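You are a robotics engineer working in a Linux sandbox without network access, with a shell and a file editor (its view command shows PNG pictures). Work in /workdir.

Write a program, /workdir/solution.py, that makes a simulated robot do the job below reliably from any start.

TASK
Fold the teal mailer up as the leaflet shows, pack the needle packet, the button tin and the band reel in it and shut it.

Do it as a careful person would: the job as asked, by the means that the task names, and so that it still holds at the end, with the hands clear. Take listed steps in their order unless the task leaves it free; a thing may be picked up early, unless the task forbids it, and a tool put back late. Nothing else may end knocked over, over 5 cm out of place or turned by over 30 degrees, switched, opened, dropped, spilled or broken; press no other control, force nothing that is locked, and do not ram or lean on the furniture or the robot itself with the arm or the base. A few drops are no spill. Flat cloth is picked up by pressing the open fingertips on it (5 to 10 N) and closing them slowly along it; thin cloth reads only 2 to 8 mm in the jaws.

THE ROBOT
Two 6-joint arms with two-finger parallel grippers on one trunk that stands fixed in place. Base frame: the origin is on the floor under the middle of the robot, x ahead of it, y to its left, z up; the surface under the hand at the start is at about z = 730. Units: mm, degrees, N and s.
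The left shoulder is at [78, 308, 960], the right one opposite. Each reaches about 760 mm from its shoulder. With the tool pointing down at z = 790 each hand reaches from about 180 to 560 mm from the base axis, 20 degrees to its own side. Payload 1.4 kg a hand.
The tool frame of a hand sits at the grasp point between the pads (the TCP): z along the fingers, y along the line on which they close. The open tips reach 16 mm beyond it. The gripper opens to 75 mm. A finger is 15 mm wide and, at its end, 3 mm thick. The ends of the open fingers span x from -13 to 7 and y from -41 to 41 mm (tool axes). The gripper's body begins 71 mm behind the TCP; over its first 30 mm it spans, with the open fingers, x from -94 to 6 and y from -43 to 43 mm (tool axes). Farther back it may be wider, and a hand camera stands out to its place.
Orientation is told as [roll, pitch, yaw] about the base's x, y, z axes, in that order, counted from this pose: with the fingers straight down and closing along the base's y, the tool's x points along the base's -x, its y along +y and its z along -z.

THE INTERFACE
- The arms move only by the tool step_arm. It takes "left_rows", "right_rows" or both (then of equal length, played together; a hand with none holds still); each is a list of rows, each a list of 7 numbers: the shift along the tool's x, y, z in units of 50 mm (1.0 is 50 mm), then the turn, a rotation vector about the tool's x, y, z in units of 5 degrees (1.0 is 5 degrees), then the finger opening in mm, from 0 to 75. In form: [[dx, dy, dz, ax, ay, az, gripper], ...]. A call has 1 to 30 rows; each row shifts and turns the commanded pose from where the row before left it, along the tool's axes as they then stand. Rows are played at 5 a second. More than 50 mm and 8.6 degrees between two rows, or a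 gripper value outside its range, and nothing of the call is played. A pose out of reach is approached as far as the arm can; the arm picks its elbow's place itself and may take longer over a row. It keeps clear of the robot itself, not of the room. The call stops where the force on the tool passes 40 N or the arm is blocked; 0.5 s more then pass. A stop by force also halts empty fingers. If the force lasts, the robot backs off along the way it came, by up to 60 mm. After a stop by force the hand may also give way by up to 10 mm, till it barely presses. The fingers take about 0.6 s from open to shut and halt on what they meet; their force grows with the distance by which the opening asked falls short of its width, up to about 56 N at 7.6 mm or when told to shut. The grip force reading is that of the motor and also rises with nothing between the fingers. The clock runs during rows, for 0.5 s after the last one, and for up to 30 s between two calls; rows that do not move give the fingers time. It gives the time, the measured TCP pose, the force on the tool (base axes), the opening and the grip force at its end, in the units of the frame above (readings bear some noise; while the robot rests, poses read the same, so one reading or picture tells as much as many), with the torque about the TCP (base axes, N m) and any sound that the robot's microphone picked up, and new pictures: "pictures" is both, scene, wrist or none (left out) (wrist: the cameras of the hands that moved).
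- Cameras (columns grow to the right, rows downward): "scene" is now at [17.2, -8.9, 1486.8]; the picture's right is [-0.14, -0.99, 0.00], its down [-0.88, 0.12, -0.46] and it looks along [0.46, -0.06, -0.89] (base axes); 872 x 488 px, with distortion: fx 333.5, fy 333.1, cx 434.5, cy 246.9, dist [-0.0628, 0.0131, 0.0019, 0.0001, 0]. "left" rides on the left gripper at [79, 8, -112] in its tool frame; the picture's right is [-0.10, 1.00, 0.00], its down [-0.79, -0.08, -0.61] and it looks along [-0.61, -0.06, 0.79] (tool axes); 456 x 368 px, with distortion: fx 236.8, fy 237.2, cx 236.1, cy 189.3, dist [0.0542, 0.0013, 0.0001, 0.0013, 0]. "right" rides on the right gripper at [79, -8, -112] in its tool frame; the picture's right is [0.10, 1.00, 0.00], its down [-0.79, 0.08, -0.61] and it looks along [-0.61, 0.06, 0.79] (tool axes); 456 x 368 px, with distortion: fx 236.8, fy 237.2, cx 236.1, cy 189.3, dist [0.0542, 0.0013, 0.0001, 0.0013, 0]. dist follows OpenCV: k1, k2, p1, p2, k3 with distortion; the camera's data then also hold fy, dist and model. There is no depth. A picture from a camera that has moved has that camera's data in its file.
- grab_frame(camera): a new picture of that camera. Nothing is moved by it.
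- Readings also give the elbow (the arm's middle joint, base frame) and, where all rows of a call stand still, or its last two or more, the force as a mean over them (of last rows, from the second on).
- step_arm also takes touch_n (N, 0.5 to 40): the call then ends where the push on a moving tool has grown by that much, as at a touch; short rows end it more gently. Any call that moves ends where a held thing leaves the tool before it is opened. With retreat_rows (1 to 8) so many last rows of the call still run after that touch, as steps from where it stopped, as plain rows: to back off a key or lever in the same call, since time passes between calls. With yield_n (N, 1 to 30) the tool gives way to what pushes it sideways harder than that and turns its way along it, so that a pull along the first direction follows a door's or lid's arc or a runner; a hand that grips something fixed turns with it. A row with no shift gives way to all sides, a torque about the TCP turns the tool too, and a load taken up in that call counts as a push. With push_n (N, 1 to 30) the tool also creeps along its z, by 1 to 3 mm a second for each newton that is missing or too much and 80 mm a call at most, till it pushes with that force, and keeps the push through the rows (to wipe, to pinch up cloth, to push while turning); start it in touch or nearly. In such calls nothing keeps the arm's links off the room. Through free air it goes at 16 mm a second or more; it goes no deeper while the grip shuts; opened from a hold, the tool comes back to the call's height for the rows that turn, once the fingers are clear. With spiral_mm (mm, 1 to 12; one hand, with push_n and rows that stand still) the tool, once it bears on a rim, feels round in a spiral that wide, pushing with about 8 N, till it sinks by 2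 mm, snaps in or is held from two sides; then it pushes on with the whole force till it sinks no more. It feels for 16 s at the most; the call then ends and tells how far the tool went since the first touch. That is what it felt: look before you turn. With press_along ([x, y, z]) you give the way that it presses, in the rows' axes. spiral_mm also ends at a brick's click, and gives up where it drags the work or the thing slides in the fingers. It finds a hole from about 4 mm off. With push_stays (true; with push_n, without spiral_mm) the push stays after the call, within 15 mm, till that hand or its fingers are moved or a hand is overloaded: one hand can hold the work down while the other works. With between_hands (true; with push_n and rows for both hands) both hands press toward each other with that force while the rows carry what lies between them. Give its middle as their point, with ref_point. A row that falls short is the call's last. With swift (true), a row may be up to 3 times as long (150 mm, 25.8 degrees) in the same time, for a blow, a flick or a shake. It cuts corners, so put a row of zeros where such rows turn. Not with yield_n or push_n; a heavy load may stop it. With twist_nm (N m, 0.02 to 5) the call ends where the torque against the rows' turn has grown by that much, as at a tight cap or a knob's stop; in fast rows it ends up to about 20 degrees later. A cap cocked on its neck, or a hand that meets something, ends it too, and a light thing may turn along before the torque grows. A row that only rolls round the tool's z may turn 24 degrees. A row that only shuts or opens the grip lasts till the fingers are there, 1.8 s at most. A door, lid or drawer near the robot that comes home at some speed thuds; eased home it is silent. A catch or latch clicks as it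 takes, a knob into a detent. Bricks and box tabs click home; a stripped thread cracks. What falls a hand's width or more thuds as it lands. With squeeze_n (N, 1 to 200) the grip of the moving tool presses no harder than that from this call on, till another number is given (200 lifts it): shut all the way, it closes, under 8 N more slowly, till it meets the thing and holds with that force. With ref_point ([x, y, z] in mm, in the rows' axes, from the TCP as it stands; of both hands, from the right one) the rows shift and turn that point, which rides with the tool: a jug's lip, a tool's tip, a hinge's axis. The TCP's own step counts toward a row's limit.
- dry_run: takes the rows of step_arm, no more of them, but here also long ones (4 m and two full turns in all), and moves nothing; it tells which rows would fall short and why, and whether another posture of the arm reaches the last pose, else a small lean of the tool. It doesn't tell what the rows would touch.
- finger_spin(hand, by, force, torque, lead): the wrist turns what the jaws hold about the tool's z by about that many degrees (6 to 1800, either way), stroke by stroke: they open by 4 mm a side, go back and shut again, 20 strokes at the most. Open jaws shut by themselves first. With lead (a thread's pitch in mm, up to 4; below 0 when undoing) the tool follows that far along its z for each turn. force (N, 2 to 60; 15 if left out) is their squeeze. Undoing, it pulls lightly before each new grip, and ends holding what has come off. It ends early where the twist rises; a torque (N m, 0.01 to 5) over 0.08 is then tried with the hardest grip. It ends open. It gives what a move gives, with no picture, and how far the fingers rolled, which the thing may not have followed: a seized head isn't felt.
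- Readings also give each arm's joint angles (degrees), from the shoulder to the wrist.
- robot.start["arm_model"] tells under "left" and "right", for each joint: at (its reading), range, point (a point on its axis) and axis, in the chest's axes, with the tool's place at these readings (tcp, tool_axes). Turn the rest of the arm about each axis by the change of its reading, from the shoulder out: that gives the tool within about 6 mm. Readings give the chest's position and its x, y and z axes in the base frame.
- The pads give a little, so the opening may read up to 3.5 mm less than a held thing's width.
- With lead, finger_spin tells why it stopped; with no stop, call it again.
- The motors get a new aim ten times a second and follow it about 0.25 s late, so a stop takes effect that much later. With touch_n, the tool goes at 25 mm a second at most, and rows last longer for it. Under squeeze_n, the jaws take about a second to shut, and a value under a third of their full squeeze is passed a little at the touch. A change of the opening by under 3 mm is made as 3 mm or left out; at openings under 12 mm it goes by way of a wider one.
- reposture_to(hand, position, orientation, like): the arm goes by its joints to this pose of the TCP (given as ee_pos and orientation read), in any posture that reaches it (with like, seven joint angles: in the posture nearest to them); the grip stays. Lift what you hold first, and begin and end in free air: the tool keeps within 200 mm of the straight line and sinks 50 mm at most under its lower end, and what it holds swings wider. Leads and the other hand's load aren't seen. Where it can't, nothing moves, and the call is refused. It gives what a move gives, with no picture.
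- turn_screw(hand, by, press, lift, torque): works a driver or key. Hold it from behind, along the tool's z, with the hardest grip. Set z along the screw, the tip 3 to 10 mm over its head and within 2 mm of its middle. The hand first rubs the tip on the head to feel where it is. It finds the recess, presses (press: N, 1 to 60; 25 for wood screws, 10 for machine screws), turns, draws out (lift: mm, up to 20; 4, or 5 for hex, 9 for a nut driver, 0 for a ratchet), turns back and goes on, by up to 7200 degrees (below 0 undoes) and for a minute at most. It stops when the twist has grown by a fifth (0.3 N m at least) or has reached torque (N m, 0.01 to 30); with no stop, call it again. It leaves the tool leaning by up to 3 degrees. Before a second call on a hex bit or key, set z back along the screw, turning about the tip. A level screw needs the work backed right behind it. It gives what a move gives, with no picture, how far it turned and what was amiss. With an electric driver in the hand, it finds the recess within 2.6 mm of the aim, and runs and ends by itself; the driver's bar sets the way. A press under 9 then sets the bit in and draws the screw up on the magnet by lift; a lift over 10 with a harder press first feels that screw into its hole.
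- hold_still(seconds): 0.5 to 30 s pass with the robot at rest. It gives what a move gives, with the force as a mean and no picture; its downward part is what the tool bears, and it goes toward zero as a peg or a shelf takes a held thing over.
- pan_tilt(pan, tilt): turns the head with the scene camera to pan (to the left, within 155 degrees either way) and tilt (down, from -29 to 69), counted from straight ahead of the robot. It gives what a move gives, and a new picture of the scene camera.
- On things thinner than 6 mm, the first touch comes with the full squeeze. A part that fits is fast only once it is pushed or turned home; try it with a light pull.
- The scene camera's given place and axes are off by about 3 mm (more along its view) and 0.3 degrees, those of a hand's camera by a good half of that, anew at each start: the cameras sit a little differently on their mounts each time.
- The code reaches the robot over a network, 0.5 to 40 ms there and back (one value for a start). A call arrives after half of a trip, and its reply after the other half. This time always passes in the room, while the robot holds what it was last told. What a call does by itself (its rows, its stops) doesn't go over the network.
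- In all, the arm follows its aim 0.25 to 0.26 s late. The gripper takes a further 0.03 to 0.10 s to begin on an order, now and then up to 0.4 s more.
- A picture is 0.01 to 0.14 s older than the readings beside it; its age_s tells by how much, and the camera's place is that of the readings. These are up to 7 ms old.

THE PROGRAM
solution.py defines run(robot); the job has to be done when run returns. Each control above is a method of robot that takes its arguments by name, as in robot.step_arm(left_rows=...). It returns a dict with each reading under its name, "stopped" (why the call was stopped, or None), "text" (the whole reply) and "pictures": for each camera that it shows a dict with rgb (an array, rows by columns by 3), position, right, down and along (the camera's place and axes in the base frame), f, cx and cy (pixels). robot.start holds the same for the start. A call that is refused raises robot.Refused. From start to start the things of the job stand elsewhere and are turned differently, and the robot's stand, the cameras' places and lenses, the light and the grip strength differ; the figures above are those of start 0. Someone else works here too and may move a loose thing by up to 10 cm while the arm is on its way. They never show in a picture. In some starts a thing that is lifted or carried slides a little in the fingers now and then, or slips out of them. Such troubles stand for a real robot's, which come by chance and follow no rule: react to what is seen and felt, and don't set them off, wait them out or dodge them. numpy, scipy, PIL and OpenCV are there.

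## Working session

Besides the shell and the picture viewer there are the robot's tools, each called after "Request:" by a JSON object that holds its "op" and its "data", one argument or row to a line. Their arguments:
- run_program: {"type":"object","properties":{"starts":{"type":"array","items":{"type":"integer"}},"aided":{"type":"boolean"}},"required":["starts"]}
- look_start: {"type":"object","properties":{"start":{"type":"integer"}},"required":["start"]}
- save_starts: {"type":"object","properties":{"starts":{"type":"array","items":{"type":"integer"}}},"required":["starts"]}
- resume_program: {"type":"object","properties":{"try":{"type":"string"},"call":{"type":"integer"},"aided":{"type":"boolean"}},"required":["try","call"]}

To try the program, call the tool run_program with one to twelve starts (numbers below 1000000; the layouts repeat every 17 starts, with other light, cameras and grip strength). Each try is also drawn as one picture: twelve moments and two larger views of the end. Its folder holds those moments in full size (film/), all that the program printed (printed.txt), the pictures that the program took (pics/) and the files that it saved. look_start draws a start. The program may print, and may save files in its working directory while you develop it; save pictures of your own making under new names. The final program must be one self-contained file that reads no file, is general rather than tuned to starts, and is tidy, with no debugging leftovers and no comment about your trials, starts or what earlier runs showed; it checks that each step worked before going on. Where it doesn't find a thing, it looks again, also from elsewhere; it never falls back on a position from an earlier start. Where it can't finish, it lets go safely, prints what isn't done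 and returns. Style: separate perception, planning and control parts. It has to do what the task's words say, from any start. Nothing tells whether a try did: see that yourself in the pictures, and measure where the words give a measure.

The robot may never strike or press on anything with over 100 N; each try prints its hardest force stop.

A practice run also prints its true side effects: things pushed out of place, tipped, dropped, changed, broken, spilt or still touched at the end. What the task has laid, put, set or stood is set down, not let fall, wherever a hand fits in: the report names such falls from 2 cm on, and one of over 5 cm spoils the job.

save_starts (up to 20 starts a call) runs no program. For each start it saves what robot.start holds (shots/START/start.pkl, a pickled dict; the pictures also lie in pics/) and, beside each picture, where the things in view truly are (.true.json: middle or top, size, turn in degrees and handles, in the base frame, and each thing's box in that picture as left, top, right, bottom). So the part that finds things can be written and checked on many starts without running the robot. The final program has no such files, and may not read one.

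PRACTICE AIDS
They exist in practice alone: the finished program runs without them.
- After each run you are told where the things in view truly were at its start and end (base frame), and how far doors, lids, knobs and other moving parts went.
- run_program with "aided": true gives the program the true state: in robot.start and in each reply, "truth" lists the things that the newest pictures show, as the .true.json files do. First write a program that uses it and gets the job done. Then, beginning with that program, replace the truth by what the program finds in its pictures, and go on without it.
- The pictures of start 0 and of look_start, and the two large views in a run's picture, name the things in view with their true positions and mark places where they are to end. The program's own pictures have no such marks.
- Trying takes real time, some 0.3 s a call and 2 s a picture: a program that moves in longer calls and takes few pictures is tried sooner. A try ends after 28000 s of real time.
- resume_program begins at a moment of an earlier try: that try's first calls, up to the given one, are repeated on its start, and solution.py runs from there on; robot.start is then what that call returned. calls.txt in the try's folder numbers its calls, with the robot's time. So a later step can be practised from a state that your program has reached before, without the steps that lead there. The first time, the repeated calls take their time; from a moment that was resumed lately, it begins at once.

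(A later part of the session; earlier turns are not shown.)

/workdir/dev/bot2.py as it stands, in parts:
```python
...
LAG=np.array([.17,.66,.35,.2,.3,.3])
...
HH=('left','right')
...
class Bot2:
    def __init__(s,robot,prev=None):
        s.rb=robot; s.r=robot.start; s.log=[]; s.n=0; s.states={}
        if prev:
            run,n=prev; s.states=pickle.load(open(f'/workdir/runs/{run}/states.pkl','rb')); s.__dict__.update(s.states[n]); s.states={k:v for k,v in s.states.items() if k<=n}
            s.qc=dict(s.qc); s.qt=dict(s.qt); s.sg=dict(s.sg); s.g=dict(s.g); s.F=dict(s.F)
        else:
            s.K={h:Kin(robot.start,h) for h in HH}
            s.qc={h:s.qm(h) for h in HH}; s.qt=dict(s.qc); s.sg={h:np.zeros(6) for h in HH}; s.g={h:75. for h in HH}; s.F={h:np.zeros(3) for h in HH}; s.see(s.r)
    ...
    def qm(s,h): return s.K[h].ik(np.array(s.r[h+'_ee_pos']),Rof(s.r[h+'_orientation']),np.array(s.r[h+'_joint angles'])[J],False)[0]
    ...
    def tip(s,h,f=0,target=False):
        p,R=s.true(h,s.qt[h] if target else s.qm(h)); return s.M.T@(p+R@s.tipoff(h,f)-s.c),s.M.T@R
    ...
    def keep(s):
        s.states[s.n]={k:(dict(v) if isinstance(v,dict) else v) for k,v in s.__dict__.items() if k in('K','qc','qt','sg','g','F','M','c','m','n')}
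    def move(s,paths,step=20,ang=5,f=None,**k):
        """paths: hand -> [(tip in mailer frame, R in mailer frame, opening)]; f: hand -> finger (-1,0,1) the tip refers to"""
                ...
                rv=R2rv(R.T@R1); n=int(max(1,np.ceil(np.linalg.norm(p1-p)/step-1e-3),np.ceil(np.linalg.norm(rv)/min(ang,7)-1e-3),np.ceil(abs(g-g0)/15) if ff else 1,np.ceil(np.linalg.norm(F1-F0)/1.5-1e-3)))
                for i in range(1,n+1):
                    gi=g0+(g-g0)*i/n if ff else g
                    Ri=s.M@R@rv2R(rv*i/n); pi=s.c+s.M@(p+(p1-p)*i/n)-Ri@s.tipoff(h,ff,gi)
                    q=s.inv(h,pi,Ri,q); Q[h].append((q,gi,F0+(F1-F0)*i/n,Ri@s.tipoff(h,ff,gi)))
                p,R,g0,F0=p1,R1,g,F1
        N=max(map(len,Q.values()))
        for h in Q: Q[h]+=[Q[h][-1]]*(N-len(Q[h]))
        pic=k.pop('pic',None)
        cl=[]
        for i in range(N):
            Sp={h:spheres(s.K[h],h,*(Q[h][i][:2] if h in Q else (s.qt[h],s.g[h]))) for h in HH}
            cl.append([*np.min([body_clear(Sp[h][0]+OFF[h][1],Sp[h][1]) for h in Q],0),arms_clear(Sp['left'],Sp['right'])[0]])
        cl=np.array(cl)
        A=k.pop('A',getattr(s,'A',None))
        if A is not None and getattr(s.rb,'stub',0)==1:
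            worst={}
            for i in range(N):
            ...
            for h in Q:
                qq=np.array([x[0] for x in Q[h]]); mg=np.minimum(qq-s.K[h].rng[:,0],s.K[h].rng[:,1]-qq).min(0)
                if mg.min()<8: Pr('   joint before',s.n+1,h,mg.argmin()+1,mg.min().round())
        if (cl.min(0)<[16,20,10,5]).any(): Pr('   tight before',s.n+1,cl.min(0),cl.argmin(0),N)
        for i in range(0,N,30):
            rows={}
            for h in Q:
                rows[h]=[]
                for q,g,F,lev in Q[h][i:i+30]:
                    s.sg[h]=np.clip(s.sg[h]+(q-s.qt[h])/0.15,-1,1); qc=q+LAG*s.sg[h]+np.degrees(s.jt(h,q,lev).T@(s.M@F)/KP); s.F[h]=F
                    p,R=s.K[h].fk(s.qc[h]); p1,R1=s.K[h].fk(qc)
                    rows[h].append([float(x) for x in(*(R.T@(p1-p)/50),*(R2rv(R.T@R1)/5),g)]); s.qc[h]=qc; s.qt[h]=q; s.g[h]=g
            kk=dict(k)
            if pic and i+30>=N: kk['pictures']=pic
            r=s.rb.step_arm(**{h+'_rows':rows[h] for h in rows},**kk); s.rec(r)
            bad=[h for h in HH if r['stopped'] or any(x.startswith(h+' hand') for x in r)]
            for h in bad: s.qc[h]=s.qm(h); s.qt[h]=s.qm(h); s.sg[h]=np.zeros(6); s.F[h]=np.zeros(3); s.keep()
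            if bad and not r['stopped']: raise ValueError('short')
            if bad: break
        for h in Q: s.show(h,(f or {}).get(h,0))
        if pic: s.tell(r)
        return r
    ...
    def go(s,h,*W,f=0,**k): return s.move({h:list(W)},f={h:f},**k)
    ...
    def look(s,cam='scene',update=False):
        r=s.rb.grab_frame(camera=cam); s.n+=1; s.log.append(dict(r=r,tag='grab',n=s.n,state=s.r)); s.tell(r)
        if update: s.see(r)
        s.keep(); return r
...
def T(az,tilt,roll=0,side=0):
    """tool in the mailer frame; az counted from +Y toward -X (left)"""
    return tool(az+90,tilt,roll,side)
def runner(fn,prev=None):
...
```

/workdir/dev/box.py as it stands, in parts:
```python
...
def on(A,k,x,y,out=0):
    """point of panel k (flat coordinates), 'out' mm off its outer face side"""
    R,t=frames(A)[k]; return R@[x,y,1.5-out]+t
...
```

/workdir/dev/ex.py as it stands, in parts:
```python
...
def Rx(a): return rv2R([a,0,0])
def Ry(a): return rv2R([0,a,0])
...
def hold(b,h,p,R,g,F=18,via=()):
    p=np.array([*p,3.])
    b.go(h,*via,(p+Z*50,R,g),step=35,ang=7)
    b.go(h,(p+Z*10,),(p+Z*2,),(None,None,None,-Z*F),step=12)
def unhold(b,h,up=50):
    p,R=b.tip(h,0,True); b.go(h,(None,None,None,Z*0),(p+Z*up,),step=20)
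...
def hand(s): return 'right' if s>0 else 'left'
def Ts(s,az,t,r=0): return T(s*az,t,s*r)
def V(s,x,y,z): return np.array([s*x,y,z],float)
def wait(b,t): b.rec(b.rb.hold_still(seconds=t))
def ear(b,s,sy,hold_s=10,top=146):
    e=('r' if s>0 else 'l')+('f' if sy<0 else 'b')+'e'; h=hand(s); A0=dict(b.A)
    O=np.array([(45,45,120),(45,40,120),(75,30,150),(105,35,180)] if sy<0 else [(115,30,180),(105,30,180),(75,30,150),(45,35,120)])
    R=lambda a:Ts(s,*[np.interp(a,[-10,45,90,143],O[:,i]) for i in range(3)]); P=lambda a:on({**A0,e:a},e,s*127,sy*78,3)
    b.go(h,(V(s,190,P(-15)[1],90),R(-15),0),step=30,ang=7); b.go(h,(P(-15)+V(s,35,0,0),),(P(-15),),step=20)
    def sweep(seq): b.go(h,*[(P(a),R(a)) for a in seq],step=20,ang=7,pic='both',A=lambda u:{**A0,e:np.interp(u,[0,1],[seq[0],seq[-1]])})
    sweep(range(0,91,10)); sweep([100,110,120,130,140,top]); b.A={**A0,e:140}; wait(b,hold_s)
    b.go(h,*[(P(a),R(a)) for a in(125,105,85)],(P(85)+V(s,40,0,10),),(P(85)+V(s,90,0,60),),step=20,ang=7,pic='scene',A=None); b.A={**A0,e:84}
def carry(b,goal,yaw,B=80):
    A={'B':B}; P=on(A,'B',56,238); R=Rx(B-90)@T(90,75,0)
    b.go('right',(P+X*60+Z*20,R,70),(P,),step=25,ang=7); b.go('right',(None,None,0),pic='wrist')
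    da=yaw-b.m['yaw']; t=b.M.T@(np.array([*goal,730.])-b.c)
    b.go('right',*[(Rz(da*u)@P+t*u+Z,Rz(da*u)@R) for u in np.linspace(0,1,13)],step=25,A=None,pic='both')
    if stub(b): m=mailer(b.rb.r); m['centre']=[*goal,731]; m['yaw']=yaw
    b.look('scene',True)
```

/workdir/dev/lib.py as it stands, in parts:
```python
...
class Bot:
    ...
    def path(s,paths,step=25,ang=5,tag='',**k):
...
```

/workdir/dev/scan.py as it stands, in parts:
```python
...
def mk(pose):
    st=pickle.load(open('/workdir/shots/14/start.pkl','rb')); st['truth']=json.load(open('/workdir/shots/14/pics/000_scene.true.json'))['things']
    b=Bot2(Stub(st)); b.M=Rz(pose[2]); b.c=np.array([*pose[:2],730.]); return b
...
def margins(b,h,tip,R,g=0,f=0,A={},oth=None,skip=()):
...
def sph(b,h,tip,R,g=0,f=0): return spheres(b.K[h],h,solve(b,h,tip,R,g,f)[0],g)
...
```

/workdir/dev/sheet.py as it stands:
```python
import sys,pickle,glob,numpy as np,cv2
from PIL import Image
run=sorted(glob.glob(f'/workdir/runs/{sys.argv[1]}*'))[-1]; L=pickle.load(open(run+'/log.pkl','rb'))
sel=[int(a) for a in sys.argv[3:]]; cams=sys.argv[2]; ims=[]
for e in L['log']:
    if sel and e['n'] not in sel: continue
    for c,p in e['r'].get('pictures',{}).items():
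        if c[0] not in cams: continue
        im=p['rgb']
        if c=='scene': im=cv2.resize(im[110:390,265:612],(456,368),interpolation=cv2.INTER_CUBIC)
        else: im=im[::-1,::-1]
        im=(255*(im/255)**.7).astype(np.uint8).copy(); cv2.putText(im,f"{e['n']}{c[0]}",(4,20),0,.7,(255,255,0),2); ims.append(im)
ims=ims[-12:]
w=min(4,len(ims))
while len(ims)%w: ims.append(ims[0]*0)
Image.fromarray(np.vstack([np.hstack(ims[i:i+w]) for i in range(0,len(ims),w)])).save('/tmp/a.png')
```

```bash
cd /workdir; cat runs/033_start14/out.txt | cut -c1-130; python3 dev/sheet.py 033 s
```

```text
#56 l tip [ -70.  -142.7   37.8] err [-0.  -0.7 -2.2] F [-0.1  0.1  1.1] o 60.1
#57 r tip [ 56.   91.4 224.8] err [ 1.6 -0.5 -6.9] F [-0.4  0.9  1.6] o 2.1
      [  2.2 -14.   41. ] 0.0 tilt 6 B=70 lbe=-1 lfe=1 rbe=-1 Tk=-2
#58 l tip [ -53.  -110.4    6.3] err [-3.  -4.4 -4.7] F [ 1.1  2.6 -4.7] o 60.1
      [ 2.1 -4.  39. ] 0.0 tilt 6 B=73 lbe=-1 lfe=1 rbe=-1 Tk=-5
#59 r tip [ 54.8  92.5 183.4] err [ 0.4  0.6 -0.3] F [-1.2  0.9 -0.5] o 2.1
#59 l tip [ -52.  -106.3    4.9] err [-2.  -3.3 -3.1] F [ 1.6  3.2 -4.8] o 60.1
      [-1.1  5.   7. ] 0.0 tilt 5 B=85 lbe=-1 lfe=1 rbe=-1
#60 r tip [ 55.3  93.1 182.9] err [ 0.9  1.2 -0.8] F [-1.1  0.4 -0.7] o 69.6
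#61 r tip [169.8   1.1 131.7] err [-0.2  1.1  1.7] F [-1.2  0.7 -2.3] o 53.6
      [-1.1  6.   6. ] 0.0 tilt 5 B=78 lfe=1 rbe=-1
#62 r tip [36.3 -6.3 53. ] err [ 1.3 -3.3  0. ] F [-0.6  0.4 -1.3] o 53.6
#63 r tip [40.  -7.3 -0.3] err [ 5.  -4.3 -5.3] F [ -1.   0. -21.] o 53.5
#64 l tip [-40.2 -96.8  27.7] err [ 1.8 -3.2 -1.2] F [-0.4  0.5  0.1] o 60.1
      [-0.2 10.   1. ] -1.0 tilt 0 B=77 lfe=1 rbe=-1 rfe=1
#65 l tip [-29.9 -56.6  48.2] err [ 0.1  0.4 -1.3] F [ 0.3  0.8 -2. ] o 52.1
      [-0.2 10.   1. ] -1.0 tilt 0 B=77 lbe=-1 lfe=1 rbe=-1 rfe=1
#66 l tip [-43.2 -95.6  28.3] err [-1.2 -1.9 -0.6] F [ 0.4  1.3 -2.2] o 59.8
      [-0.2 10.   1. ] -1.0 tilt 0 B=77 lfe=1 rbe=-1 rfe=1
#67 r tip [36.2 -4.1 35.2] err [ 1.2 -1.1  0.2] F [-0.1  0.2 -0.2] o 53.6
#68 r tip [174.8   2.   55.5] err [-0.2  2.   2.5] F [-0.4  0.8 -1.8] o 71.5
#69 r tip [179.   -7.5   0.2] err [ 4.  -7.5 -4.8] F [ -0.3   0.2 -22.5] o 71.5
#70 l tip [-30.2 -57.4  49.7] err [-0.2 -0.4  0.2] F [ 1.2  2.5 -4.7] o 51.9
      [-0.2 10.   2. ] -1.0 tilt 0 B=77 lbe=-1 lfe=1 rbe=-1 rfe=1
#71 l tip [-29.7 -14.3  27.8] err [ 0.3 -0.4 -0.3] F [ 0.3  0.8 -1.9] o 40.0
      [-0.2 10.   2. ] -1.0 tilt 0 B=77 lbe=-1 lfe=1 rbe=-1 rfe=1
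#73 l tip [-29.4 -74.7  44.3] err [ 0.6 -1.5 -1.3] F [-0.4 -0.8  1.6] o 57.0
      [-0.2 10.   2. ] -1.0 tilt 0 B=77 lfe=1
#74 l tip [-119.   -99.1  120.1] err [1.  0.9 0.1] F [-1.4 -1.2  3.6] o 0.0
      [-0.2 10.   2. ] -1.0 tilt 0 B=77 lfe=1
```

```bash
cd /workdir/dev; cat > /tmp/t.py <<'E'
from scan import *
b=mk((435,0,-90))
oth=sph(b,'right',(35,-3,3),T(84,45),54)
for t in(45,52,58):
  for ph in(-40,-25,25,40):
   for g in(30,60):
    R=Ts(-1,0,t,-90)@Ry(ph); f=-int(np.sign(R[2,1])); out=[]
    if R[0,2]<0: continue
    for p,a in(((-55,-132,8),0),((-50,-100,6),0),(on({'F':45},'F',-45,-102,4),45),(on({'F':90},'F',-35,-102,4),90),(on({'F':145},'F',-35,-102,4),140)):
        m=margins(b,'left',p,R,g,f,{'B':80,'F':a},oth if a<100 else None,skip=('F','lfe') if a==0 else ()); k=min(m,key=m.get); out.append((round(m[k]),k))
    print(t,ph,g,out)
E
python3 - < /tmp/t.py
```

```text
45 -40 30 [(0, 'plat'), (19, 'j4'), (18, 'F'), (35, 'F'), (35, 'F')]
45 -40 60 [(15, 'plat'), (26, 'j4'), (18, 'F'), (35, 'F'), (35, 'F')]
45 -25 30 [(-1, 'plat'), (20, 'plat'), (25, 'F'), (37, 'arm'), (43, 'F')]
45 -25 60 [(14, 'plat'), (32, 'table'), (25, 'F'), (32, 'arm'), (43, 'F')]
52 -40 30 [(-21, 'plat'), (-2, 'j4'), (13, 'j4'), (31, 'j4'), (33, 'F')]
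52 -40 60 [(-6, 'plat'), (5, 'j4'), (20, 'F'), (36, 'j3'), (33, 'F')]
52 -25 30 [(-22, 'plat'), (-4, 'plat'), (23, 'plat'), (41, 'arm'), (41, 'F')]
52 -25 60 [(-7, 'plat'), (11, 'plat'), (27, 'F'), (34, 'arm'), (41, 'F')]
58 -40 30 [(-36, 'plat'), (-19, 'j4'), (-5, 'j4'), (13, 'j4'), (17, 'j4')]
58 -40 60 [(-23, 'plat'), (-12, 'j4'), (3, 'j4'), (21, 'j4'), (24, 'j4')]
58 -25 30 [(-40, 'plat'), (-25, 'plat'), (2, 'plat'), (35, 'plat'), (38, 'F')]
58 -25 60 [(-26, 'plat'), (-10, 'plat'), (17, 'plat'), (37, 'arm'), (38, 'F')]
```

```bash
cd /workdir; cat > solution.py <<'E'
import sys; sys.path.insert(0,'/workdir/dev')
from ex import *
def main(b):
    b.A={'B':80}; s=-1; h='left'
    p,R=b.tip('right',0,True); b.go('right',(p+Y*12,)); b.look('scene',True)
    RF=lambda t:Ts(s,0,t,-90)@Ry(-20); R0_=RF(45); f=-int(np.sign(R0_[2,1]))
    p,R=b.tip('right',0,True)
    b.go(h,(V(s,120,-120,90),Ts(s,30,25,-40),75),(V(s,52,-140,40),R0_),f=f,step=30,ang=7)
    b.go('right',(p+Z*50,Rx(-7)@R),pic='scene',A=None)
    b.go(h,(V(s,52,-138,10),),(V(s,50,-104,10),),f=f,step=10,pic='wrist')
    b.move({'right':[(p+Z*25,),(p,R)],h:[(V(s,50,-100,9),),(V(s,50,-98,8),)]},f={h:f},step=10,pic='both',A=None); b.go('right',(None,None,70),A=None); b.go('right',(p+X*90,),(V(1,170,0,130),T(85,50,0),54),pic='scene')
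    hold(b,'right',(35,0),T(84,45),54,22); b.look('scene',True)
    A0=dict(b.A)
    def sweep(seq): b.go(h,*[(on({'F':a},'F',s*np.interp(a,[0,20,70],[50,50,35]),-np.interp(a,[20,90],[99,103]),np.interp(a,[0,20,60],[3,6,3])),RF(np.interp(a,[0,20,90,140],[45,46,45,35])),np.interp(a,[0,60,140],[75,70,40]),Z*0) for a in seq],f=f,step=25,ang=12,pic='both',A=lambda u:{**A0,'F':np.interp(u,[0,1],[seq[0],seq[-1]])}); b.A={**A0,'F':seq[-1]}
    sweep((20,30,40)); sweep((50,60,70,80,90)); sweep((75,55,35))
    unhold(b,'right',30); hold(b,'right',(175,0),T(72,37),72,22)
    sweep((50,70,90)); sweep((100,110,120,130,140,150)); wait(b,15); sweep((130,110,90,70))
    b.A={**A0,'F':84}; b.go(h,(V(s,40,-100,100),),(V(s,120,-100,120),Ts(s,45,30,30),0),step=30,ang=7,pic='scene')
run=runner(main,('032_start14',55))
E
python3 dev/stub.py 032:55
```

```text
^^^^^
  File "/workdir/dev/bot2.py", line 100, in go
    def go(s,h,*W,f=0,**k): return s.move({h:list(W)},f={h:f},**k)
  File "/workdir/dev/bot2.py", line 51, in move
    q=s.inv(h,pi,Ri,q); Q[h].append((q,gi,F0+(F1-F0)*i/n,Ri@s.tipoff(h,ff,gi)))
  File "/workdir/dev/bot2.py", line 26, in inv
    if e>1 or (q<K.rng[:,0]+2).any() or (q>K.rng[:,1]-2).any(): raise ValueError(f'unreachable {h} {p} {q} {e}')
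ValueError: unreachable right [ 527.1 -161.7  917.8] [ -1.7  60.5  46.2  87.8  13.9 -93. ] 0.006217382124135181

last #62 r tip [ 57.4 103.3 189.4] err [ 2.9 -0.6  5.7] F [-0.9  0.2  0.2] o 70.0
```

Request:
{"op": "resume_program", "data": {
  "try": "032_start14",
  "call": 55,
  "aided": true
}}

```text
start 14: the program ran to its end; ended at 146 s after 7 calls; force stops 0; side effects: parcel front is still touched; picture: runs/034_start14/film.png
truly, at the start (base frame, mm): teal mailer middle [373.0, -12.0, 731.0], turned -94.0 degrees; needle packet middle [395.0, -305.0, 738.0], turned -67.0 degrees; teal mailer inside top [377.0, -13.0, 733.0], turned -94.0 degrees; button tin middle [302.0, 300.0, 738.0], turned -44.0 degrees; band reel middle [483.0, -226.0, 738.0], turned -127.0 degrees; teal mailer left front ear middle [298.0, 108.0, 731.0], turned to -0.0 degrees (shut 90.0, open 0.0); teal mailer left outer wall middle [382.0, 112.0, 731.0], turned to -0.0 degrees (shut 90.0, open 0.0); teal mailer front wall middle [288.0, -6.0, 731.0], turned to 0.0 degrees (shut 90.0, open 0.0); teal mailer left wall top middle [385.0, 147.0, 731.0], turned to 0.0 degrees (shut 90.0, open 0.0); teal mailer left inner wall middle [388.0, 181.0, 731.0], turned to 0.0 degrees (shut 90.0, open 0.0); teal mailer left back ear middle [465.0, 95.0, 731.0], turned to 0.0 degrees (shut 90.0, open 0.0); teal mailer back wall middle [458.0, -19.0, 731.0], turned to -0.0 degrees (shut 90.0, open 0.0); teal mailer right front ear middle [280.0, -119.0, 731.0], turned to -0.0 degrees (shut 90.0, open 0.0); teal mailer right outer wall middle [363.0, -137.0, 731.0], turned to -0.0 degrees (shut 90.0, open 0.0); teal mailer left lid wing middle [550.0, 79.0,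 731.0], turned to 0.0 degrees (shut 90.0, open 0.0); teal mailer lid middle [542.0, -26.0, 731.0], turned to -0.0 degrees (shut 90.0, open 0.0)
truly, at the end (base frame, mm): teal mailer middle [437.0, 1.0, 739.0], turned -91.0 degrees; needle packet middle [403.0, -317.0, 738.0], turned -67.0 degrees; teal mailer inside top [441.0, 1.0, 740.0], turned -91.0 degrees; band reel middle [544.0, -326.0, 738.0], turned -123.0 degrees; teal mailer front wall middle [352.0, 2.0, 752.0], turned to 0.1 degrees (shut 90.0, open 0.0); teal mailer left front ear middle [355.0, 116.0, 752.0], turned to 1.3 degrees (shut 90.0, open 0.0); teal mailer tuck flap middle [556.0, 0.0, 916.0], turned to 0.9 degrees (shut 90.0, open 0.0); teal mailer right lid wing middle [529.0, -105.0, 840.0], turned to 0.0 degrees (shut 90.0, open 0.0); teal mailer lid middle [530.0, 0.0, 840.0], turned to 1.0 degrees (shut 90.0, open 0.0); teal mailer left outer wall middle [438.0, 126.0, 740.0], turned to 0.7 degrees (shut 90.0, open 0.0); teal mailer left wall top middle [439.0, 161.0, 740.0], turned to -0.8 degrees (shut 90.0, open 0.0); teal mailer back wall middle [501.0, 1.0, 761.0], turned to 77.8 degrees (shut 90.0, open 0.0); teal mailer left back ear middle [502.0, 114.0, 760.0], turned to -1.0 degrees (shut 90.0, open 0.0); teal mailer right back ear middle [500.0, -113.0, 760.0], turned to -1.0 degrees (shut 90.0, open 0.0); teal mailer left inner wall middle [439.0, 195.0, 741.0], turned to 0.8 degrees (shut 90.0, open 0.0); teal mailer right front ear middle [352.0, -111.0, 752.0], turned to 0.0 degrees (shut 90.0, open 0.0)
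truly, parts that move: teal mailer left front ear turns from 90 (shut) to 0 (open) degrees: -0 at the start, -0 to 1.3 on the way, 1.3 at the end; teal mailer left outer wall turns from 90 (shut) to 0 (open) degrees: -0 at the start, -0 to 0.8 on the way, 0.7 at the end; teal mailer front wall turns from 90 (shut) to 0 (open) degrees: 0 at the start, 0 to 0.1 on the way, 0.1 at the end; teal mailer left wall top turns from 90 (shut) to 0 (open) degrees: 0 at the start, -0.8 to 0 on the way, -0.8 at the end; teal mailer left inner wall turns from 90 (shut) to 0 (open) degrees: 0 at the start, 0 to 0.8 on the way, 0.8 at the end; teal mailer left back ear turns from 90 (shut) to 0 (open) degrees: 0 at the start, -1 to 0 on the way, -1 at the end; teal mailer back wall turns from 90 (shut) to 0 (open) degrees: -0 at the start, -0 to 86.3 on the way, 77.8 at the end; teal mailer right front ear turns from 90 (shut) to 0 (open) degrees: -0 at the start, -0 to -0 on the way, 0 at the end
```

```bash
cd /workdir; cat runs/034_start14/out.txt | cut -c1-130; python3 dev/sheet.py 034 s
```

```text
#56 r tip [ 54.9 102.8 182.5] err [ 0.5 -1.1 -1.2] F [-0.6  1.2  0.6] o 2.1
      [-1.2 10.   3. ] 1.0 tilt 1 B=78 lbe=-1 lfe=1 rbe=-1
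#58 l tip [ -52.7 -141.7   38.4] err [-0.7 -1.7 -1.6] F [ 0.5  1.2 -0.5] o 73.1
#59 r tip [ 58.5  92.7 229.9] err [ 1.3 -0.2 -3.8] F [-0.3  0.9  1.4] o 2.1
      [  2. -12.  47.] 0.0 tilt 6 B=70 lfe=1 rbe=-1 Tk=-2
#60 l tip [ -50.2 -105.2    8.8] err [-0.2 -1.2 -1.2] F [ 1.   3.1 -4.9] o 73.1
      [ 2. -9. 46.] 0.0 tilt 6 B=71 lbe=-1 lfe=1 rbe=-1 Tk=-3
#61 r tip [ 57.   91.3 183. ] err [-0.2 -1.7 -0.7] F [-0.2  0.5 -0. ] o 2.1
#61 l tip [-51.  -99.8   6.1] err [-1.  -1.8 -1.9] F [ 1.4  3.3 -4.4] o 73.1
      [ 0.  2. 10.] -1.0 tilt 8 B=86 lbe=-1 lfe=1 Lid=1 rbe=-1
#62 r tip [ 57.4  92.2 182.5] err [ 0.2 -0.7 -1.2] F [-0.3  0.4 -0.3] o 70.3
^^^^^
  File "/workdir/dev/bot2.py", line 100, in go
    def go(s,h,*W,f=0,**k): return s.move({h:list(W)},f={h:f},**k)
                                   ~~~~~~^^^^^^^^^^^^^^^^^^^^^^^^^
  File "/workdir/dev/bot2.py", line 51, in move
    q=s.inv(h,pi,Ri,q); Q[h].append((q,gi,F0+(F1-F0)*i/n,Ri@s.tipoff(h,ff,gi)))
  File "/workdir/dev/bot2.py", line 26, in inv
    if e>1 or (q<K.rng[:,0]+2).any() or (q>K.rng[:,1]-2).any(): raise ValueError(f'unreachable {h} {p} {q} {e}')
                                                                ^^^^^^^^^^^^^^^^^^^^^^^^^^^^^^^^^^^^^^^^^^^^^^^^
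ValueError: unreachable right [ 528.6 -161.7  917.8] [ -1.7  61.2  45.   88.4  13.9 -93. ] 0.008119615970000367
```

```bash
cd /workdir; python3 - <<'E'
s=open('solution.py').read()
i=s.index("    p,R=b.tip('right',0,True); b.go('right',(p+Y*12,))"); j=s.index("    hold(b,'right',(35,0)")
s=s[:i]+"""    RF=lambda t:Ts(s,0,t,-90)@Ry(-20); R0_=RF(45); f=-int(np.sign(R0_[2,1]))
    p,R=b.tip('right',0,True)
    b.go('right',(p+X*40,Rx(-3)@T(90,66,0)),(V(1,150,40,170),T(85,55,0)),(V(1,150,0,120),T(85,48,0),54),pic='scene')
"""+s[j:].replace("'032_start14',55","'034_start14',62")
open('solution.py','w').write(s)
E
python3 dev/stub.py 034:62
```

```text
   near before 67 3 {'l:F': (3, 0)}
   near before 68 5 {'r:F': (0, 4), 'r:rfe': (5, 4)}
   near before 69 3 {'l:F': (6, 2)}
   near before 70 17 {'l:F': (6, 0)}
   near before 71 5 {'l:F': (6, 0)}
   near before 72 20 {'l:F': (6, 0)}
last #77 l tip [-120.4 -102.3  119.3] err [-0.4 -2.3 -0.7] F [0.3 0.2 0.1] o 0.0
```

Request:
{"op": "resume_program", "data": {
  "try": "034_start14",
  "call": 62,
  "aided": true
}}

```text
start 14: the program ran to its end; ended at 192 s after 15 calls; force stops 0; side effects: parcel right inner is still touched; picture: runs/035_start14/film.png
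truly, at the start (base frame, mm): teal mailer middle [373.0, -12.0, 731.0], turned -94.0 degrees; needle packet middle [395.0, -305.0, 738.0], turned -67.0 degrees; teal mailer inside top [377.0, -13.0, 733.0], turned -94.0 degrees; button tin middle [302.0, 300.0, 738.0], turned -44.0 degrees; band reel middle [483.0, -226.0, 738.0], turned -127.0 degrees; teal mailer left front ear middle [298.0, 108.0, 731.0], turned to -0.0 degrees (shut 90.0, open 0.0); teal mailer left outer wall middle [382.0, 112.0, 731.0], turned to -0.0 degrees (shut 90.0, open 0.0); teal mailer front wall middle [288.0, -6.0, 731.0], turned to 0.0 degrees (shut 90.0, open 0.0); teal mailer left wall top middle [385.0, 147.0, 731.0], turned to 0.0 degrees (shut 90.0, open 0.0); teal mailer left inner wall middle [388.0, 181.0, 731.0], turned to 0.0 degrees (shut 90.0, open 0.0); teal mailer left back ear middle [465.0, 95.0, 731.0], turned to 0.0 degrees (shut 90.0, open 0.0); teal mailer back wall middle [458.0, -19.0, 731.0], turned to -0.0 degrees (shut 90.0, open 0.0); teal mailer right front ear middle [280.0, -119.0, 731.0], turned to -0.0 degrees (shut 90.0, open 0.0); teal mailer right outer wall middle [363.0, -137.0, 731.0], turned to -0.0 degrees (shut 90.0, open 0.0); teal mailer left lid wing middle [550.0, 79.0, 731.0], turned to 0.0 degrees (shut 90.0, open 0.0); teal mailer lid middle [542.0, -26.0, 731.0], turned to -0.0 degrees (shut 90.0, open 0.0)
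truly, at the end (base frame, mm): teal mailer middle [491.0, -20.0, 732.0], turned -108.0 degrees; needle packet middle [403.0, -317.0, 738.0], turned -67.0 degrees; teal mailer inside top [494.0, -21.0, 733.0], turned -108.0 degrees; button tin middle [302.0, 300.0, 738.0], turned -44.0 degrees; band reel middle [544.0, -326.0, 738.0], turned -123.0 degrees; teal mailer right wall top middle [442.0, -172.0, 731.0], turned to -1.0 degrees (shut 90.0, open 0.0); teal mailer right inner wall middle [432.0, -205.0, 731.0], turned to 1.3 degrees (shut 90.0, open 0.0); teal mailer right outer wall middle [453.0, -139.0, 732.0], turned to -0.2 degrees (shut 90.0, open 0.0); teal mailer right back ear middle [515.0, -147.0, 761.0], turned to -1.0 degrees (shut 90.0, open 0.0); teal mailer right front ear middle [377.0, -103.0, 738.0], turned to 0.4 degrees (shut 90.0, open 0.0); teal mailer right lid wing middle [537.0, -145.0, 844.0], turned to 0.0 degrees (shut 90.0, open 0.0); teal mailer left front ear middle [446.0, 114.0, 738.0], turned to 1.0 degrees (shut 90.0, open 0.0); teal mailer back wall middle [549.0, -39.0, 762.0], turned to 75.6 degrees (shut 90.0, open 0.0); teal mailer front wall middle [410.0, 5.0, 738.0], turned to 12.2 degrees (shut 90.0, open 0.0); teal mailer lid middle [569.0, -45.0, 844.0], turned to 0.7 degrees (shut 90.0, open 0.0); teal mailer left outer wall middle [528.0, 99.0, 732.0], turned to 0.5 degrees (shut 90.0, open 0.0)
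truly, parts that move: teal mailer left front ear turns from 90 (shut) to 0 (open) degrees: -0 at the start, -0 to 1.3 on the way, 1 at the end; teal mailer left outer wall turns from 90 (shut) to 0 (open) degrees: -0 at the start, -0.3 to 0.8 on the way, 0.5 at the end; teal mailer front wall turns from 90 (shut) to 0 (open) degrees: 0 at the start, 0 to 31.9 on the way, 12.2 at the end; teal mailer left wall top turns from 90 (shut) to 0 (open) degrees: 0 at the start, -1 to 0 on the way, -1 at the end; teal mailer left inner wall turns from 90 (shut) to 0 (open) degrees: 0 at the start, 0 to 0.8 on the way, 0.8 at the end; teal mailer left back ear turns from 90 (shut) to 0 (open) degrees: 0 at the start, -1 to 0 on the way, -0.9 at the end; teal mailer back wall turns from 90 (shut) to 0 (open) degrees: -0 at the start, -0 to 86.3 on the way, 75.6 at the end; teal mailer right front ear turns from 90 (shut) to 0 (open) degrees: -0 at the start, -0 to 0.4 on the way, 0.4 at the end
```

```bash
cd /workdir; cat runs/035_start14/out.txt | cut -c1-130; python3 dev/sheet.py 035 s
```

```text
#63 r tip [150.5  -1.2 121. ] err [ 0.5 -1.2  1. ] F [-0.7  0.6 -1.2] o 54.3
      [1. 2. 9.] -1.0 tilt 8 B=78 lfe=1 rbe=-1
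#64 r tip [36.2 -1.7 53.6] err [ 1.2 -1.7  0.6] F [-1.2  0.6 -1.8] o 54.3
#65 r tip [39.4 -3.9 -1.2] err [ 4.4 -3.9 -6.2] F [ -0.7  -0.2 -22.7] o 54.2
      [1. 1. 1.] -1.0 tilt 0 B=77 F=15 lfe=1 Lid=1
#67 l tip [ -52.7 -109.4   10.5] err [ -8.7 -17.2 -17.2] F [-0.8  0.4  3.3] o 73.4
      [0. 0. 1.] 0.0 tilt 0 B=77 F=16 lfe=1 Lid=1
#68 l tip [-51.1 -93.6  19.4] err [-16.1 -36.6 -31.1] F [ 1.6  7.4 -3.1] o 59.1
      [0.9 3.  1. ] -2.0 tilt 0 B=77 F=32 lfe=1 rbe=-1
#69 l tip [ -50.7 -103.6   13.7] err [ -5.2  -9.2 -10.2] F [-0.8 -0.8  4.2] o 70.1
      [0.9 3.  1. ] -2.0 tilt 0 B=77 F=23 lfe=1
#70 r tip [34.8 -1.9 33.8] err [ 0.8 -1.5 -1.2] F [-0.2  0.4 -0.2] o 54.3
#71 r tip [174.9  -0.6  52.9] err [-0.1 -0.6 -0.1] F [ 0.3  0.3 -0.1] o 72.2
#72 r tip [178.8  -7.1  -0.2] err [ 3.8 -7.1 -5.2] F [ -0.2   0.1 -22.4] o 72.2
#73 l tip [-48.3 -84.1  26.8] err [-13.3 -27.1 -23.7] F [ 0.8  4.8 -1.7] o 59.1
      [ 3.8 14.1 16. ] -3.0 tilt 6 B=76 F=21 lbe=-1 lfe=1 rbe=-1 ri=2 ro=2 rt=2
#74 l tip [-58.7 -42.    6.7] err [-23.7 -28.9 -21.9] F [ 3.2  5.1 -3.5] o 39.8
      [16.1 50.3  2. ] -15.0 tilt 0 B=76 F=20 lfe=1 rbe=-1 ri=1
#76 l tip [-34.4 -74.   45.5] err [ 0.6 -0.8  0.1] F [-0.4 -1.1  2. ] o 66.6
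      [19.  55.3  2. ] -17.0 tilt 0 B=76 F=12 lfe=1 lt=-1 rbe=-1 ri=1 rt=-1
#77 l tip [-120.1  -99.5  119.2] err [-0.1  0.5 -0.8] F [-0.2 -0.4  1. ] o 0.0
      [19.  55.3  2. ] -17.0 tilt 0 B=76 F=12 lfe=1 rbe=-1 ri=1 rt=-1
```

```bash
cd /workdir; python3 - <<'E'
s=open('dev/bot2.py').read()
s=s.replace("        if prev:\n","        s.I={h:np.zeros(6) for h in HH}\n        if prev:\n").replace("s.F=dict(s.F)","s.F=dict(s.F); s.I=dict(s.I)").replace("'c','m','n')}","'c','m','n','I')}")
s=s.replace("        pic=k.pop('pic',None)\n","""        pic=k.pop('pic',None); ad=k.pop('adapt',0); I0=dict(s.I)
        lim=np.array([2,2,2,8,8,8.]); I1={h:np.clip(s.I[h]+ad*(s.qt[h]-s.qm(h))*(getattr(s.rb,'stub',0)!=1),-lim,lim) if ad else s.I[h]*k.get('keep',0) for h in Q}; k.pop('keep',0)
""")
s=s.replace("for q,g,F,lev in Q[h][i:i+30]:\n","for j,(q,g,F,lev) in enumerate(Q[h][i:i+30]):\n                    s.I[h]=I0[h]+(I1[h]-I0[h])*(i+j+1)/N\n")
s=s.replace("qc=q+LAG*s.sg[h]+","qc=q+s.I[h]+LAG*s.sg[h]+").replace("s.F[h]=np.zeros(3); s.keep()","s.F[h]=np.zeros(3); s.I[h]=np.zeros(6); s.keep()")
open('dev/bot2.py','w').write(s)
E
cat > solution.py <<'E'
import sys; sys.path.insert(0,'/workdir/dev')
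from ex import *
def main(b):
    b.A={'B':80}; s=-1; h='left'
    RF=lambda t:Ts(s,0,t,-90)@Ry(-20); R0_=RF(45); f=-int(np.sign(R0_[2,1]))
    A0=dict(b.A)
    def sweep(seq,x,F=4,**k): b.go(h,*[(on({'F':a},'F',x,-np.interp(a,[20,50],[99,104]),np.interp(a,[0,20,60],[3,8,3])),RF(np.interp(a,[0,20,90,140],[45,46,45,35])),np.interp(a,[0,60,140],[75,70,40]),Rx(-a)@Z*F) for a in seq],f=f,step=25,ang=12,pic='scene',A=lambda u:{**A0,'F':np.interp(u,[0,1],[seq[0],seq[-1]])},**k); b.A={**A0,'F':seq[-1]}
    sweep((20,),-50)
    for a in(35,50,65,80,92): sweep((a-7,a),-50,adapt=.6)
    sweep((80,65,50),-50,F=1); sweep((35,),-50,F=0)
    unhold(b,'right',30); hold(b,'right',(175,0),T(72,37),72,22); b.look('scene',True)
    sweep((35,),35,F=0); sweep((50,65),35,F=1.5); sweep((80,92),35,F=3.5)
    for a in(107,122,137,143): sweep((a-7,a),35,F=3.5,adapt=.6)
    wait(b,15); sweep((130,110,90),35,F=1); sweep((65,),35,F=0)
    b.A={**A0,'F':84}; b.go(h,(V(s,-20,-110,90),),(V(s,120,-100,120),Ts(s,45,30,30),0),step=30,ang=7,pic='scene')
run=runner(main,('035_start14',66))
E
python3 dev/stub.py 035:66
```

```text
   near before 67 3 {'l:F': (3, 0)}
   near before 68 2 {'l:F': (6, 0)}
   near before 72 2 {'r:F': (-1, 1), 'r:rfe': (5, 1)}
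   near before 73 5 {'l:F': (6, 2)}
   near before 74 1 {'l:F': (8, 0)}
   near before 75 17 {'l:F': (8, 16)}
   near before 76 5 {'l:F': (8, 4)}
   near before 77 20 {'l:F': (8, 19)}
last #89 l tip [-119.2 -100.3  123. ] err [ 0.8 -0.3  3. ] F [ 1.2  1.5 -2.6] o 0.0
```

Request:
{"op": "resume_program", "data": {
  "try": "035_start14",
  "call": 66,
  "aided": true
}}

```text
start 14: the program ran to its end; ended at 204 s after 23 calls; force stops 0; side effects: parcel right inner is still touched; picture: runs/036_start14/film.png
truly, at the start (base frame, mm): teal mailer middle [373.0, -12.0, 731.0], turned -94.0 degrees; needle packet middle [395.0, -305.0, 738.0], turned -67.0 degrees; teal mailer inside top [377.0, -13.0, 733.0], turned -94.0 degrees; button tin middle [302.0, 300.0, 738.0], turned -44.0 degrees; band reel middle [483.0, -226.0, 738.0], turned -127.0 degrees; teal mailer left front ear middle [298.0, 108.0, 731.0], turned to -0.0 degrees (shut 90.0, open 0.0); teal mailer left outer wall middle [382.0, 112.0, 731.0], turned to -0.0 degrees (shut 90.0, open 0.0); teal mailer front wall middle [288.0, -6.0, 731.0], turned to 0.0 degrees (shut 90.0, open 0.0); teal mailer left wall top middle [385.0, 147.0, 731.0], turned to 0.0 degrees (shut 90.0, open 0.0); teal mailer left inner wall middle [388.0, 181.0, 731.0], turned to 0.0 degrees (shut 90.0, open 0.0); teal mailer left back ear middle [465.0, 95.0, 731.0], turned to 0.0 degrees (shut 90.0, open 0.0); teal mailer back wall middle [458.0, -19.0, 731.0], turned to -0.0 degrees (shut 90.0, open 0.0); teal mailer right front ear middle [280.0, -119.0, 731.0], turned to -0.0 degrees (shut 90.0, open 0.0); teal mailer right outer wall middle [363.0, -137.0, 731.0], turned to -0.0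 degrees (shut 90.0, open 0.0); teal mailer left lid wing middle [550.0, 79.0, 731.0], turned to 0.0 degrees (shut 90.0, open 0.0); teal mailer lid middle [542.0, -26.0, 731.0], turned to -0.0 degrees (shut 90.0, open 0.0)
truly, at the end (base frame, mm): teal mailer middle [440.0, 0.0, 732.0], turned -93.0 degrees; needle packet middle [403.0, -317.0, 738.0], turned -67.0 degrees; teal mailer inside top [444.0, 0.0, 733.0], turned -93.0 degrees; button tin middle [302.0, 300.0, 738.0], turned -44.0 degrees; band reel middle [544.0, -326.0, 738.0], turned -123.0 degrees; teal mailer right inner wall middle [431.0, -194.0, 731.0], turned to 0.9 degrees (shut 90.0, open 0.0); teal mailer right wall top middle [432.0, -160.0, 731.0], turned to -0.7 degrees (shut 90.0, open 0.0); teal mailer right outer wall middle [434.0, -125.0, 732.0], turned to -0.1 degrees (shut 90.0, open 0.0); teal mailer right front ear middle [376.0, -111.0, 761.0], turned to -1.2 degrees (shut 90.0, open 0.0); teal mailer right back ear middle [496.0, -116.0, 761.0], turned to -0.9 degrees (shut 90.0, open 0.0); teal mailer left front ear middle [386.0, 116.0, 761.0], turned to -1.2 degrees (shut 90.0, open 0.0); teal mailer right lid wing middle [514.0, -109.0, 844.0], turned to 0.0 degrees (shut 90.0, open 0.0); teal mailer front wall middle [381.0, 3.0, 762.0], turned to 81.3 degrees (shut 90.0, open 0.0); teal mailer left outer wall middle [445.0, 125.0, 732.0], turned to 0.1 degrees (shut 90.0, open 0.0); teal mailer left wall top middle [447.0, 160.0, 732.0], turned to -0.5 degrees (shut 90.0, open 0.0); teal mailer left inner wall middle [449.0, 194.0, 732.0], turned to 0.7 degrees (shut 90.0, open 0.0)
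truly, parts that move: teal mailer left front ear turns from 90 (shut) to 0 (open) degrees: -0 at the start, -2.9 to 1.3 on the way, -1.2 at the end; teal mailer left outer wall turns from 90 (shut) to 0 (open) degrees: -0 at the start, -0 to 0.7 on the way, 0.1 at the end; teal mailer front wall turns from 90 (shut) to 0 (open) degrees: 0 at the start, 0 to 136.8 on the way, 81.3 at the end; teal mailer left wall top turns from 90 (shut) to 0 (open) degrees: 0 at the start, -0.8 to 0 on the way, -0.5 at the end; teal mailer left inner wall turns from 90 (shut) to 0 (open) degrees: 0 at the start, 0 to 0.8 on the way, 0.7 at the end; teal mailer left back ear turns from 90 (shut) to 0 (open) degrees: 0 at the start, -1 to 0 on the way, -0.9 at the end; teal mailer back wall turns from 90 (shut) to 0 (open) degrees: -0 at the start, -0 to 77.8 on the way, 77 at the end; teal mailer right front ear turns from 90 (shut) to 0 (open) degrees: -0 at the start, -2.9 to 0.4 on the way, -1.2 at the end
```

```bash
cd /workdir; cat runs/036_start14/out.txt | cut -c1-130; python3 dev/sheet.py 036 s
```

```text
#67 l tip [ -50.2 -103.7    5.4] err [-0.2 -4.6 -4. ] F [-0.1  2.7  3.3] o 73.5
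      [0. 0. 1.] 0.0 tilt 0 B=77 F=16 lfe=1 Lid=1 rbe=-1
#68 l tip [-50.1 -94.2  25.3] err [-0.1  2.2  1.6] F [-0.9  1.   4.8] o 73.4
      [0. 0. 1.] 0.0 tilt 0 B=77 F=35 lfe=1 Lid=1 rbe=-1
#69 l tip [-51.  -89.8  35.2] err [-1.  -0.4 -1.9] F [-0.1  2.8  2.9] o 70.8
      [0. 0. 1.] 0.0 tilt 0 B=77 F=45 lfe=1 Lid=1 rbe=-1
#70 l tip [-51.4 -81.   42.3] err [-1.4 -3.2 -3.2] F [-0.4  3.4  2.2] o 68.5
      [0. 0. 1.] 0.0 tilt 0 B=77 F=58 lfe=1 Lid=1 rbe=-1
#71 l tip [-51.8 -67.3  48.3] err [-1.8 -1.6 -1.9] F [ 0.8  6.2 -1.7] o 62.4
      [0. 0. 1.] -1.0 tilt 0 B=77 F=77 lbe=-1 lfe=1 Lid=1 rbe=-1
#72 l tip [-52.1 -59.   50.1] err [-2.1 -3.8 -1.4] F [ 1.3  8.1 -4.6] o 58.4
      [-0.  1.  1.] -1.0 tilt 0 B=77 F=86 lbe=-1 lfe=1 Lid=1 rbe=-1
#73 l tip [-50.6 -88.3  35.6] err [-0.6  1.1 -1.5] F [-0.8 -1.1  2.2] o 71.7
      [-0.  1.  1.] -1.0 tilt 0 B=77 F=48 lfe=1 Lid=1 rbe=-1
#74 l tip [-51.  -97.4  21.1] err [-1.  -0.9 -2.6] F [-0.6 -1.4  2. ] o 71.5
      [-0.  1.  1.] -1.0 tilt 0 B=77 F=42 lfe=1 Lid=1 rbe=-1
#75 r tip [35.7 -0.8 36.6] err [ 1.7 -0.4  1.6] F [-0.8  0.4 -1. ] o 54.3
#76 r tip [175.2  -0.2  53.5] err [ 0.2 -0.2  0.5] F [ 0.6 -0.1  0.1] o 72.2
#77 r tip [180.1  -8.9  -0.3] err [ 5.1 -8.9 -5.3] F [ -0.7   0.4 -23.1] o 72.2
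      [-0.  1.  2.] -1.0 tilt 0 B=77 F=42 lfe=1
#79 l tip [ 35.5 -94.9  23.4] err [ 0.5  1.5 -0.3] F [-0.6 -1.2  1.4] o 71.5
      [0. 0. 2.] 0.0 tilt 0 B=77 F=42 lfe=1
#80 l tip [ 36.  -79.7  43.4] err [ 1.  -1.8 -2.1] F [-0.6  0.9  1. ] o 67.8
      [0. 0. 8.] 0.0 tilt 2 B=77 F=57 lfe=1 ri=2 rt=2
#81 l tip [ 33.9 -59.   47.4] err [-1.1 -3.8 -4.2] F [ 0.4  5.2 -2.2] o 58.2
      [-0.  1.  4.] 0.0 tilt 0 B=77 F=85 lfe=1 ri=1 ro=-2
#82 l tip [ 33.2 -47.4  44.8] err [-1.8 -5.2 -5.4] F [ 0.5  5.4 -2.5] o 52.2
      [-0.1  2.   2. ] 0.0 tilt 0 B=77 F=100 lfe=1
#83 l tip [ 33.3 -32.1  42.2] err [-1.7 -2.1 -3.3] F [ 0.1  4.2 -2.1] o 47.5
      [-0.1  2.   2. ] 0.0 tilt 0 B=77 F=119 lfe=1
#84 l tip [ 33.  -21.1  36.1] err [-2.  -1.6 -1.7] F [ 0.   3.3 -2.3] o 40.7
      [-0.1  2.   2. ] -1.0 tilt 0 B=77 F=135
#85 l tip [ 33.1 -19.7  35.4] err [-1.9 -3.8  1.5] F [ 1.1  5.1 -5.4] o 40.7
      [-0.1  2.   2. ] -1.0 tilt 0 B=77 F=136 lfe=-1 rfe=-1
#87 l tip [ 33.3 -54.4  51.3] err [-1.7  2.6 -0.2] F [-1.3 -2.4  5. ] o 58.7
      [-0.1  3.   2. ] -1.0 tilt 0 B=77 F=91 lfe=-1 rfe=-1
#88 l tip [ 35.  -77.   45.6] err [0.  0.9 0. ] F [-1.  -2.3  3.7] o 67.8
      [-0.1  3.   2. ] -1.0 tilt 0 B=77 F=81 lfe=-1 rfe=-1
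#89 l tip [-120.1  -98.8  119.8] err [-0.1  1.2 -0.2] F [-1.5 -1.4  4.3] o 0.0
      [-0.1  3.   2. ] -1.0 tilt 0 B=77 F=81 lfe=-1 rfe=-1
```

```bash
cd /workdir; python3 - <<'E'
s=open('dev/ex.py').read()
s=s[:s.index("def ear(")]+s[s.index("def carry("):]
s+='''
def pinch(b,s,x=35,F=8,z=26):
    h=hand(s); R=Ts(s,90,32,0); p=V(s,x,-55,z)
    b.go(h,(p+V(s,35,-3,70),R,40),step=30,ang=7); b.go(h,(p+V(s,0,-2,0),),step=15); b.go(h,(None,None,0)); b.A={**b.A,'F':90}
    b.go(h,(p,None,None,-Z*F),pic='both'); b.look('scene',True)
def unpinch(b,s):
    h=hand(s); p,R=b.tip(h,0,True); b.go(h,(None,None,None,Z*0)); b.go(h,(p-Y*2,None,36),(None,),(p+V(s,35,-3,70),),step=20); b.A={**b.A,'F':82}
def ear(b,s,sy,hold_s=12,top=146):
    e=('r' if s>0 else 'l')+('f' if sy<0 else 'b')+'e'; h=hand(s); A0=dict(b.A)
    O=np.array([(45,45,120),(45,40,120),(75,30,150),(105,35,180)] if sy<0 else [(115,30,180),(105,30,180),(75,30,150),(45,35,120)])
    R=lambda a:Ts(s,*[np.interp(a,[-10,45,90,143],O[:,i]) for i in range(3)]); P=lambda a,o=5:on({**A0,e:a},e,s*127,sy*78,o)
    b.go(h,(V(s,190,P(-15)[1],80),R(-15),0),step=30,ang=7); b.go(h,(P(-15)+V(s,35,0,0),),(P(-15),),step=20)
    def sweep(seq,F=1.7,**k): b.go(h,*[(P(a),R(a),0,(P(a,0)-P(a,1))*F) for a in seq],step=20,ang=7,pic='scene',A=lambda u:{**A0,e:np.interp(u,[0,1],[seq[0],seq[-1]])},**k)
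    sweep(range(0,61,10)); sweep([70,80,90,100],adapt=.6); sweep([110,120,130,140],adapt=.6); sweep([top],F=2.5,adapt=.6); b.A={**A0,e:140}; wait(b,hold_s)
    sweep([125,105,85,70],F=0); b.A={**A0,e:82}
    b.go(h,(P(70)+V(s,40,0,10),),(P(70)+V(s,80,0,55),),step=20,ang=7,pic='scene')
'''
open('dev/ex.py','w').write(s)
E
cat > solution.py <<'E'
import sys; sys.path.insert(0,'/workdir/dev')
from ex import *
def main(b):
    b.A={'B':78,'F':81}
    unhold(b,'right',70); b.look('scene',True)
    pinch(b,1); ear(b,-1,-1); ear(b,-1,1); unpinch(b,1)
    b.go('right',(V(1,190,-70,90),Ts(1,60,35,60),0),step=30,ang=7); b.go('left',(V(-1,170,-50,110),Ts(-1,80,32,40),40),step=30,ang=7)
    pinch(b,-1); ear(b,1,-1); ear(b,1,1)
run=runner(main,('036_start14',89))
E
python3 dev/stub.py 036:89
```

```text
   near before 94 1 {'r:F': (-7, 0)}
   near before 95 6 {'r:F': (-4, 0)}
   near before 97 13 {'r:F': (-2, 0)}
   near before 98 6 {'r:F': (-2, 0)}
   near before 99 8 {'r:F': (-2, 0)}
   near before 100 4 {'r:F': (-2, 0)}
   near before 101 4 {'r:F': (-2, 0)}
   near before 102 1 {'r:F': (-2, 0)}
   near before 104 5 {'r:F': (-2, 0)}
   near before 105 7 {'r:F': (-2, 0)}
^^^^^^^^^^^
  File "/workdir/dev/bot2.py", line 103, in go
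    def go(s,h,*W,f=0,**k): return s.move({h:list(W)},f={h:f},**k)
  File "/workdir/dev/bot2.py", line 52, in move
    q=s.inv(h,pi,Ri,q); Q[h].append((q,gi,F0+(F1-F0)*i/n,Ri@s.tipoff(h,ff,gi)))
  File "/workdir/dev/bot2.py", line 27, in inv
    if e>1 or (q<K.rng[:,0]+2).any() or (q>K.rng[:,1]-2).any(): raise ValueError(f'unreachable {h} {p} {q} {e}')
ValueError: unreachable left [526.7 193.  823.9] [  0.1  85.3  10.4 100.7  62.2  57.5] 20.506193068457158

last #105 l tip [-189.6  -19.2   80.8] err [-2.3  1.8  0.3] F [-0.2 -0.6  0.9] o 0.0
```

```bash
cd /workdir/dev; cat > /tmp/t.py <<'E'
from scan import *
for x in(385,405,425):
  b=mk((x,0,-90)); s=-1
  oth=sph(b,'right',(35,-55,26),T(90,32),0)
  A0={'B':78,'F':90}
  for e,sy in(('lfe',-1),('lbe',1)):
    O=np.array([(45,45,120),(45,40,120),(75,30,150),(105,35,180)] if sy<0 else [(110,30,180),(105,30,180),(75,30,150),(45,35,120)])
    R=lambda a:Ts(s,*[np.interp(a,[-10,45,90,143],O[:,i]) for i in range(3)]); P=lambda a,o=5:on({**A0,e:a},e,s*127,sy*78,o)
    out=[]
    for p,a in((V(s,190,P(-15)[1],80),-15),(P(-15),-15),(P(45),45),(P(90),90),(P(140),140)):
        m=margins(b,'left',p,R(a),0,0,{**A0,e:max(a,0)},oth); k=min(m,key=m.get); out.append((round(m[k]),k))
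    print(x,e,out)
E
python3 - < /tmp/t.py
```

```text
385 lfe [(14, 'j3'), (13, 'j3'), (30, 'j3'), (27, 'lfe'), (19, 'lfe')]
385 lbe [(36, 'j4'), (14, 'lbe'), (21, 'lbe'), (28, 'lbe'), (23, 'arm')]
405 lfe [(21, 'j3'), (20, 'j3'), (31, 'lfe'), (27, 'lfe'), (19, 'lfe')]
405 lbe [(30, 'j4'), (14, 'lbe'), (21, 'lbe'), (28, 'lbe'), (23, 'arm')]
425 lfe [(27, 'j3'), (27, 'j3'), (31, 'lfe'), (27, 'lfe'), (19, 'lfe')]
425 lbe [(22, 'j4'), (14, 'lbe'), (21, 'lbe'), (28, 'lbe'), (23, 'arm')]
```

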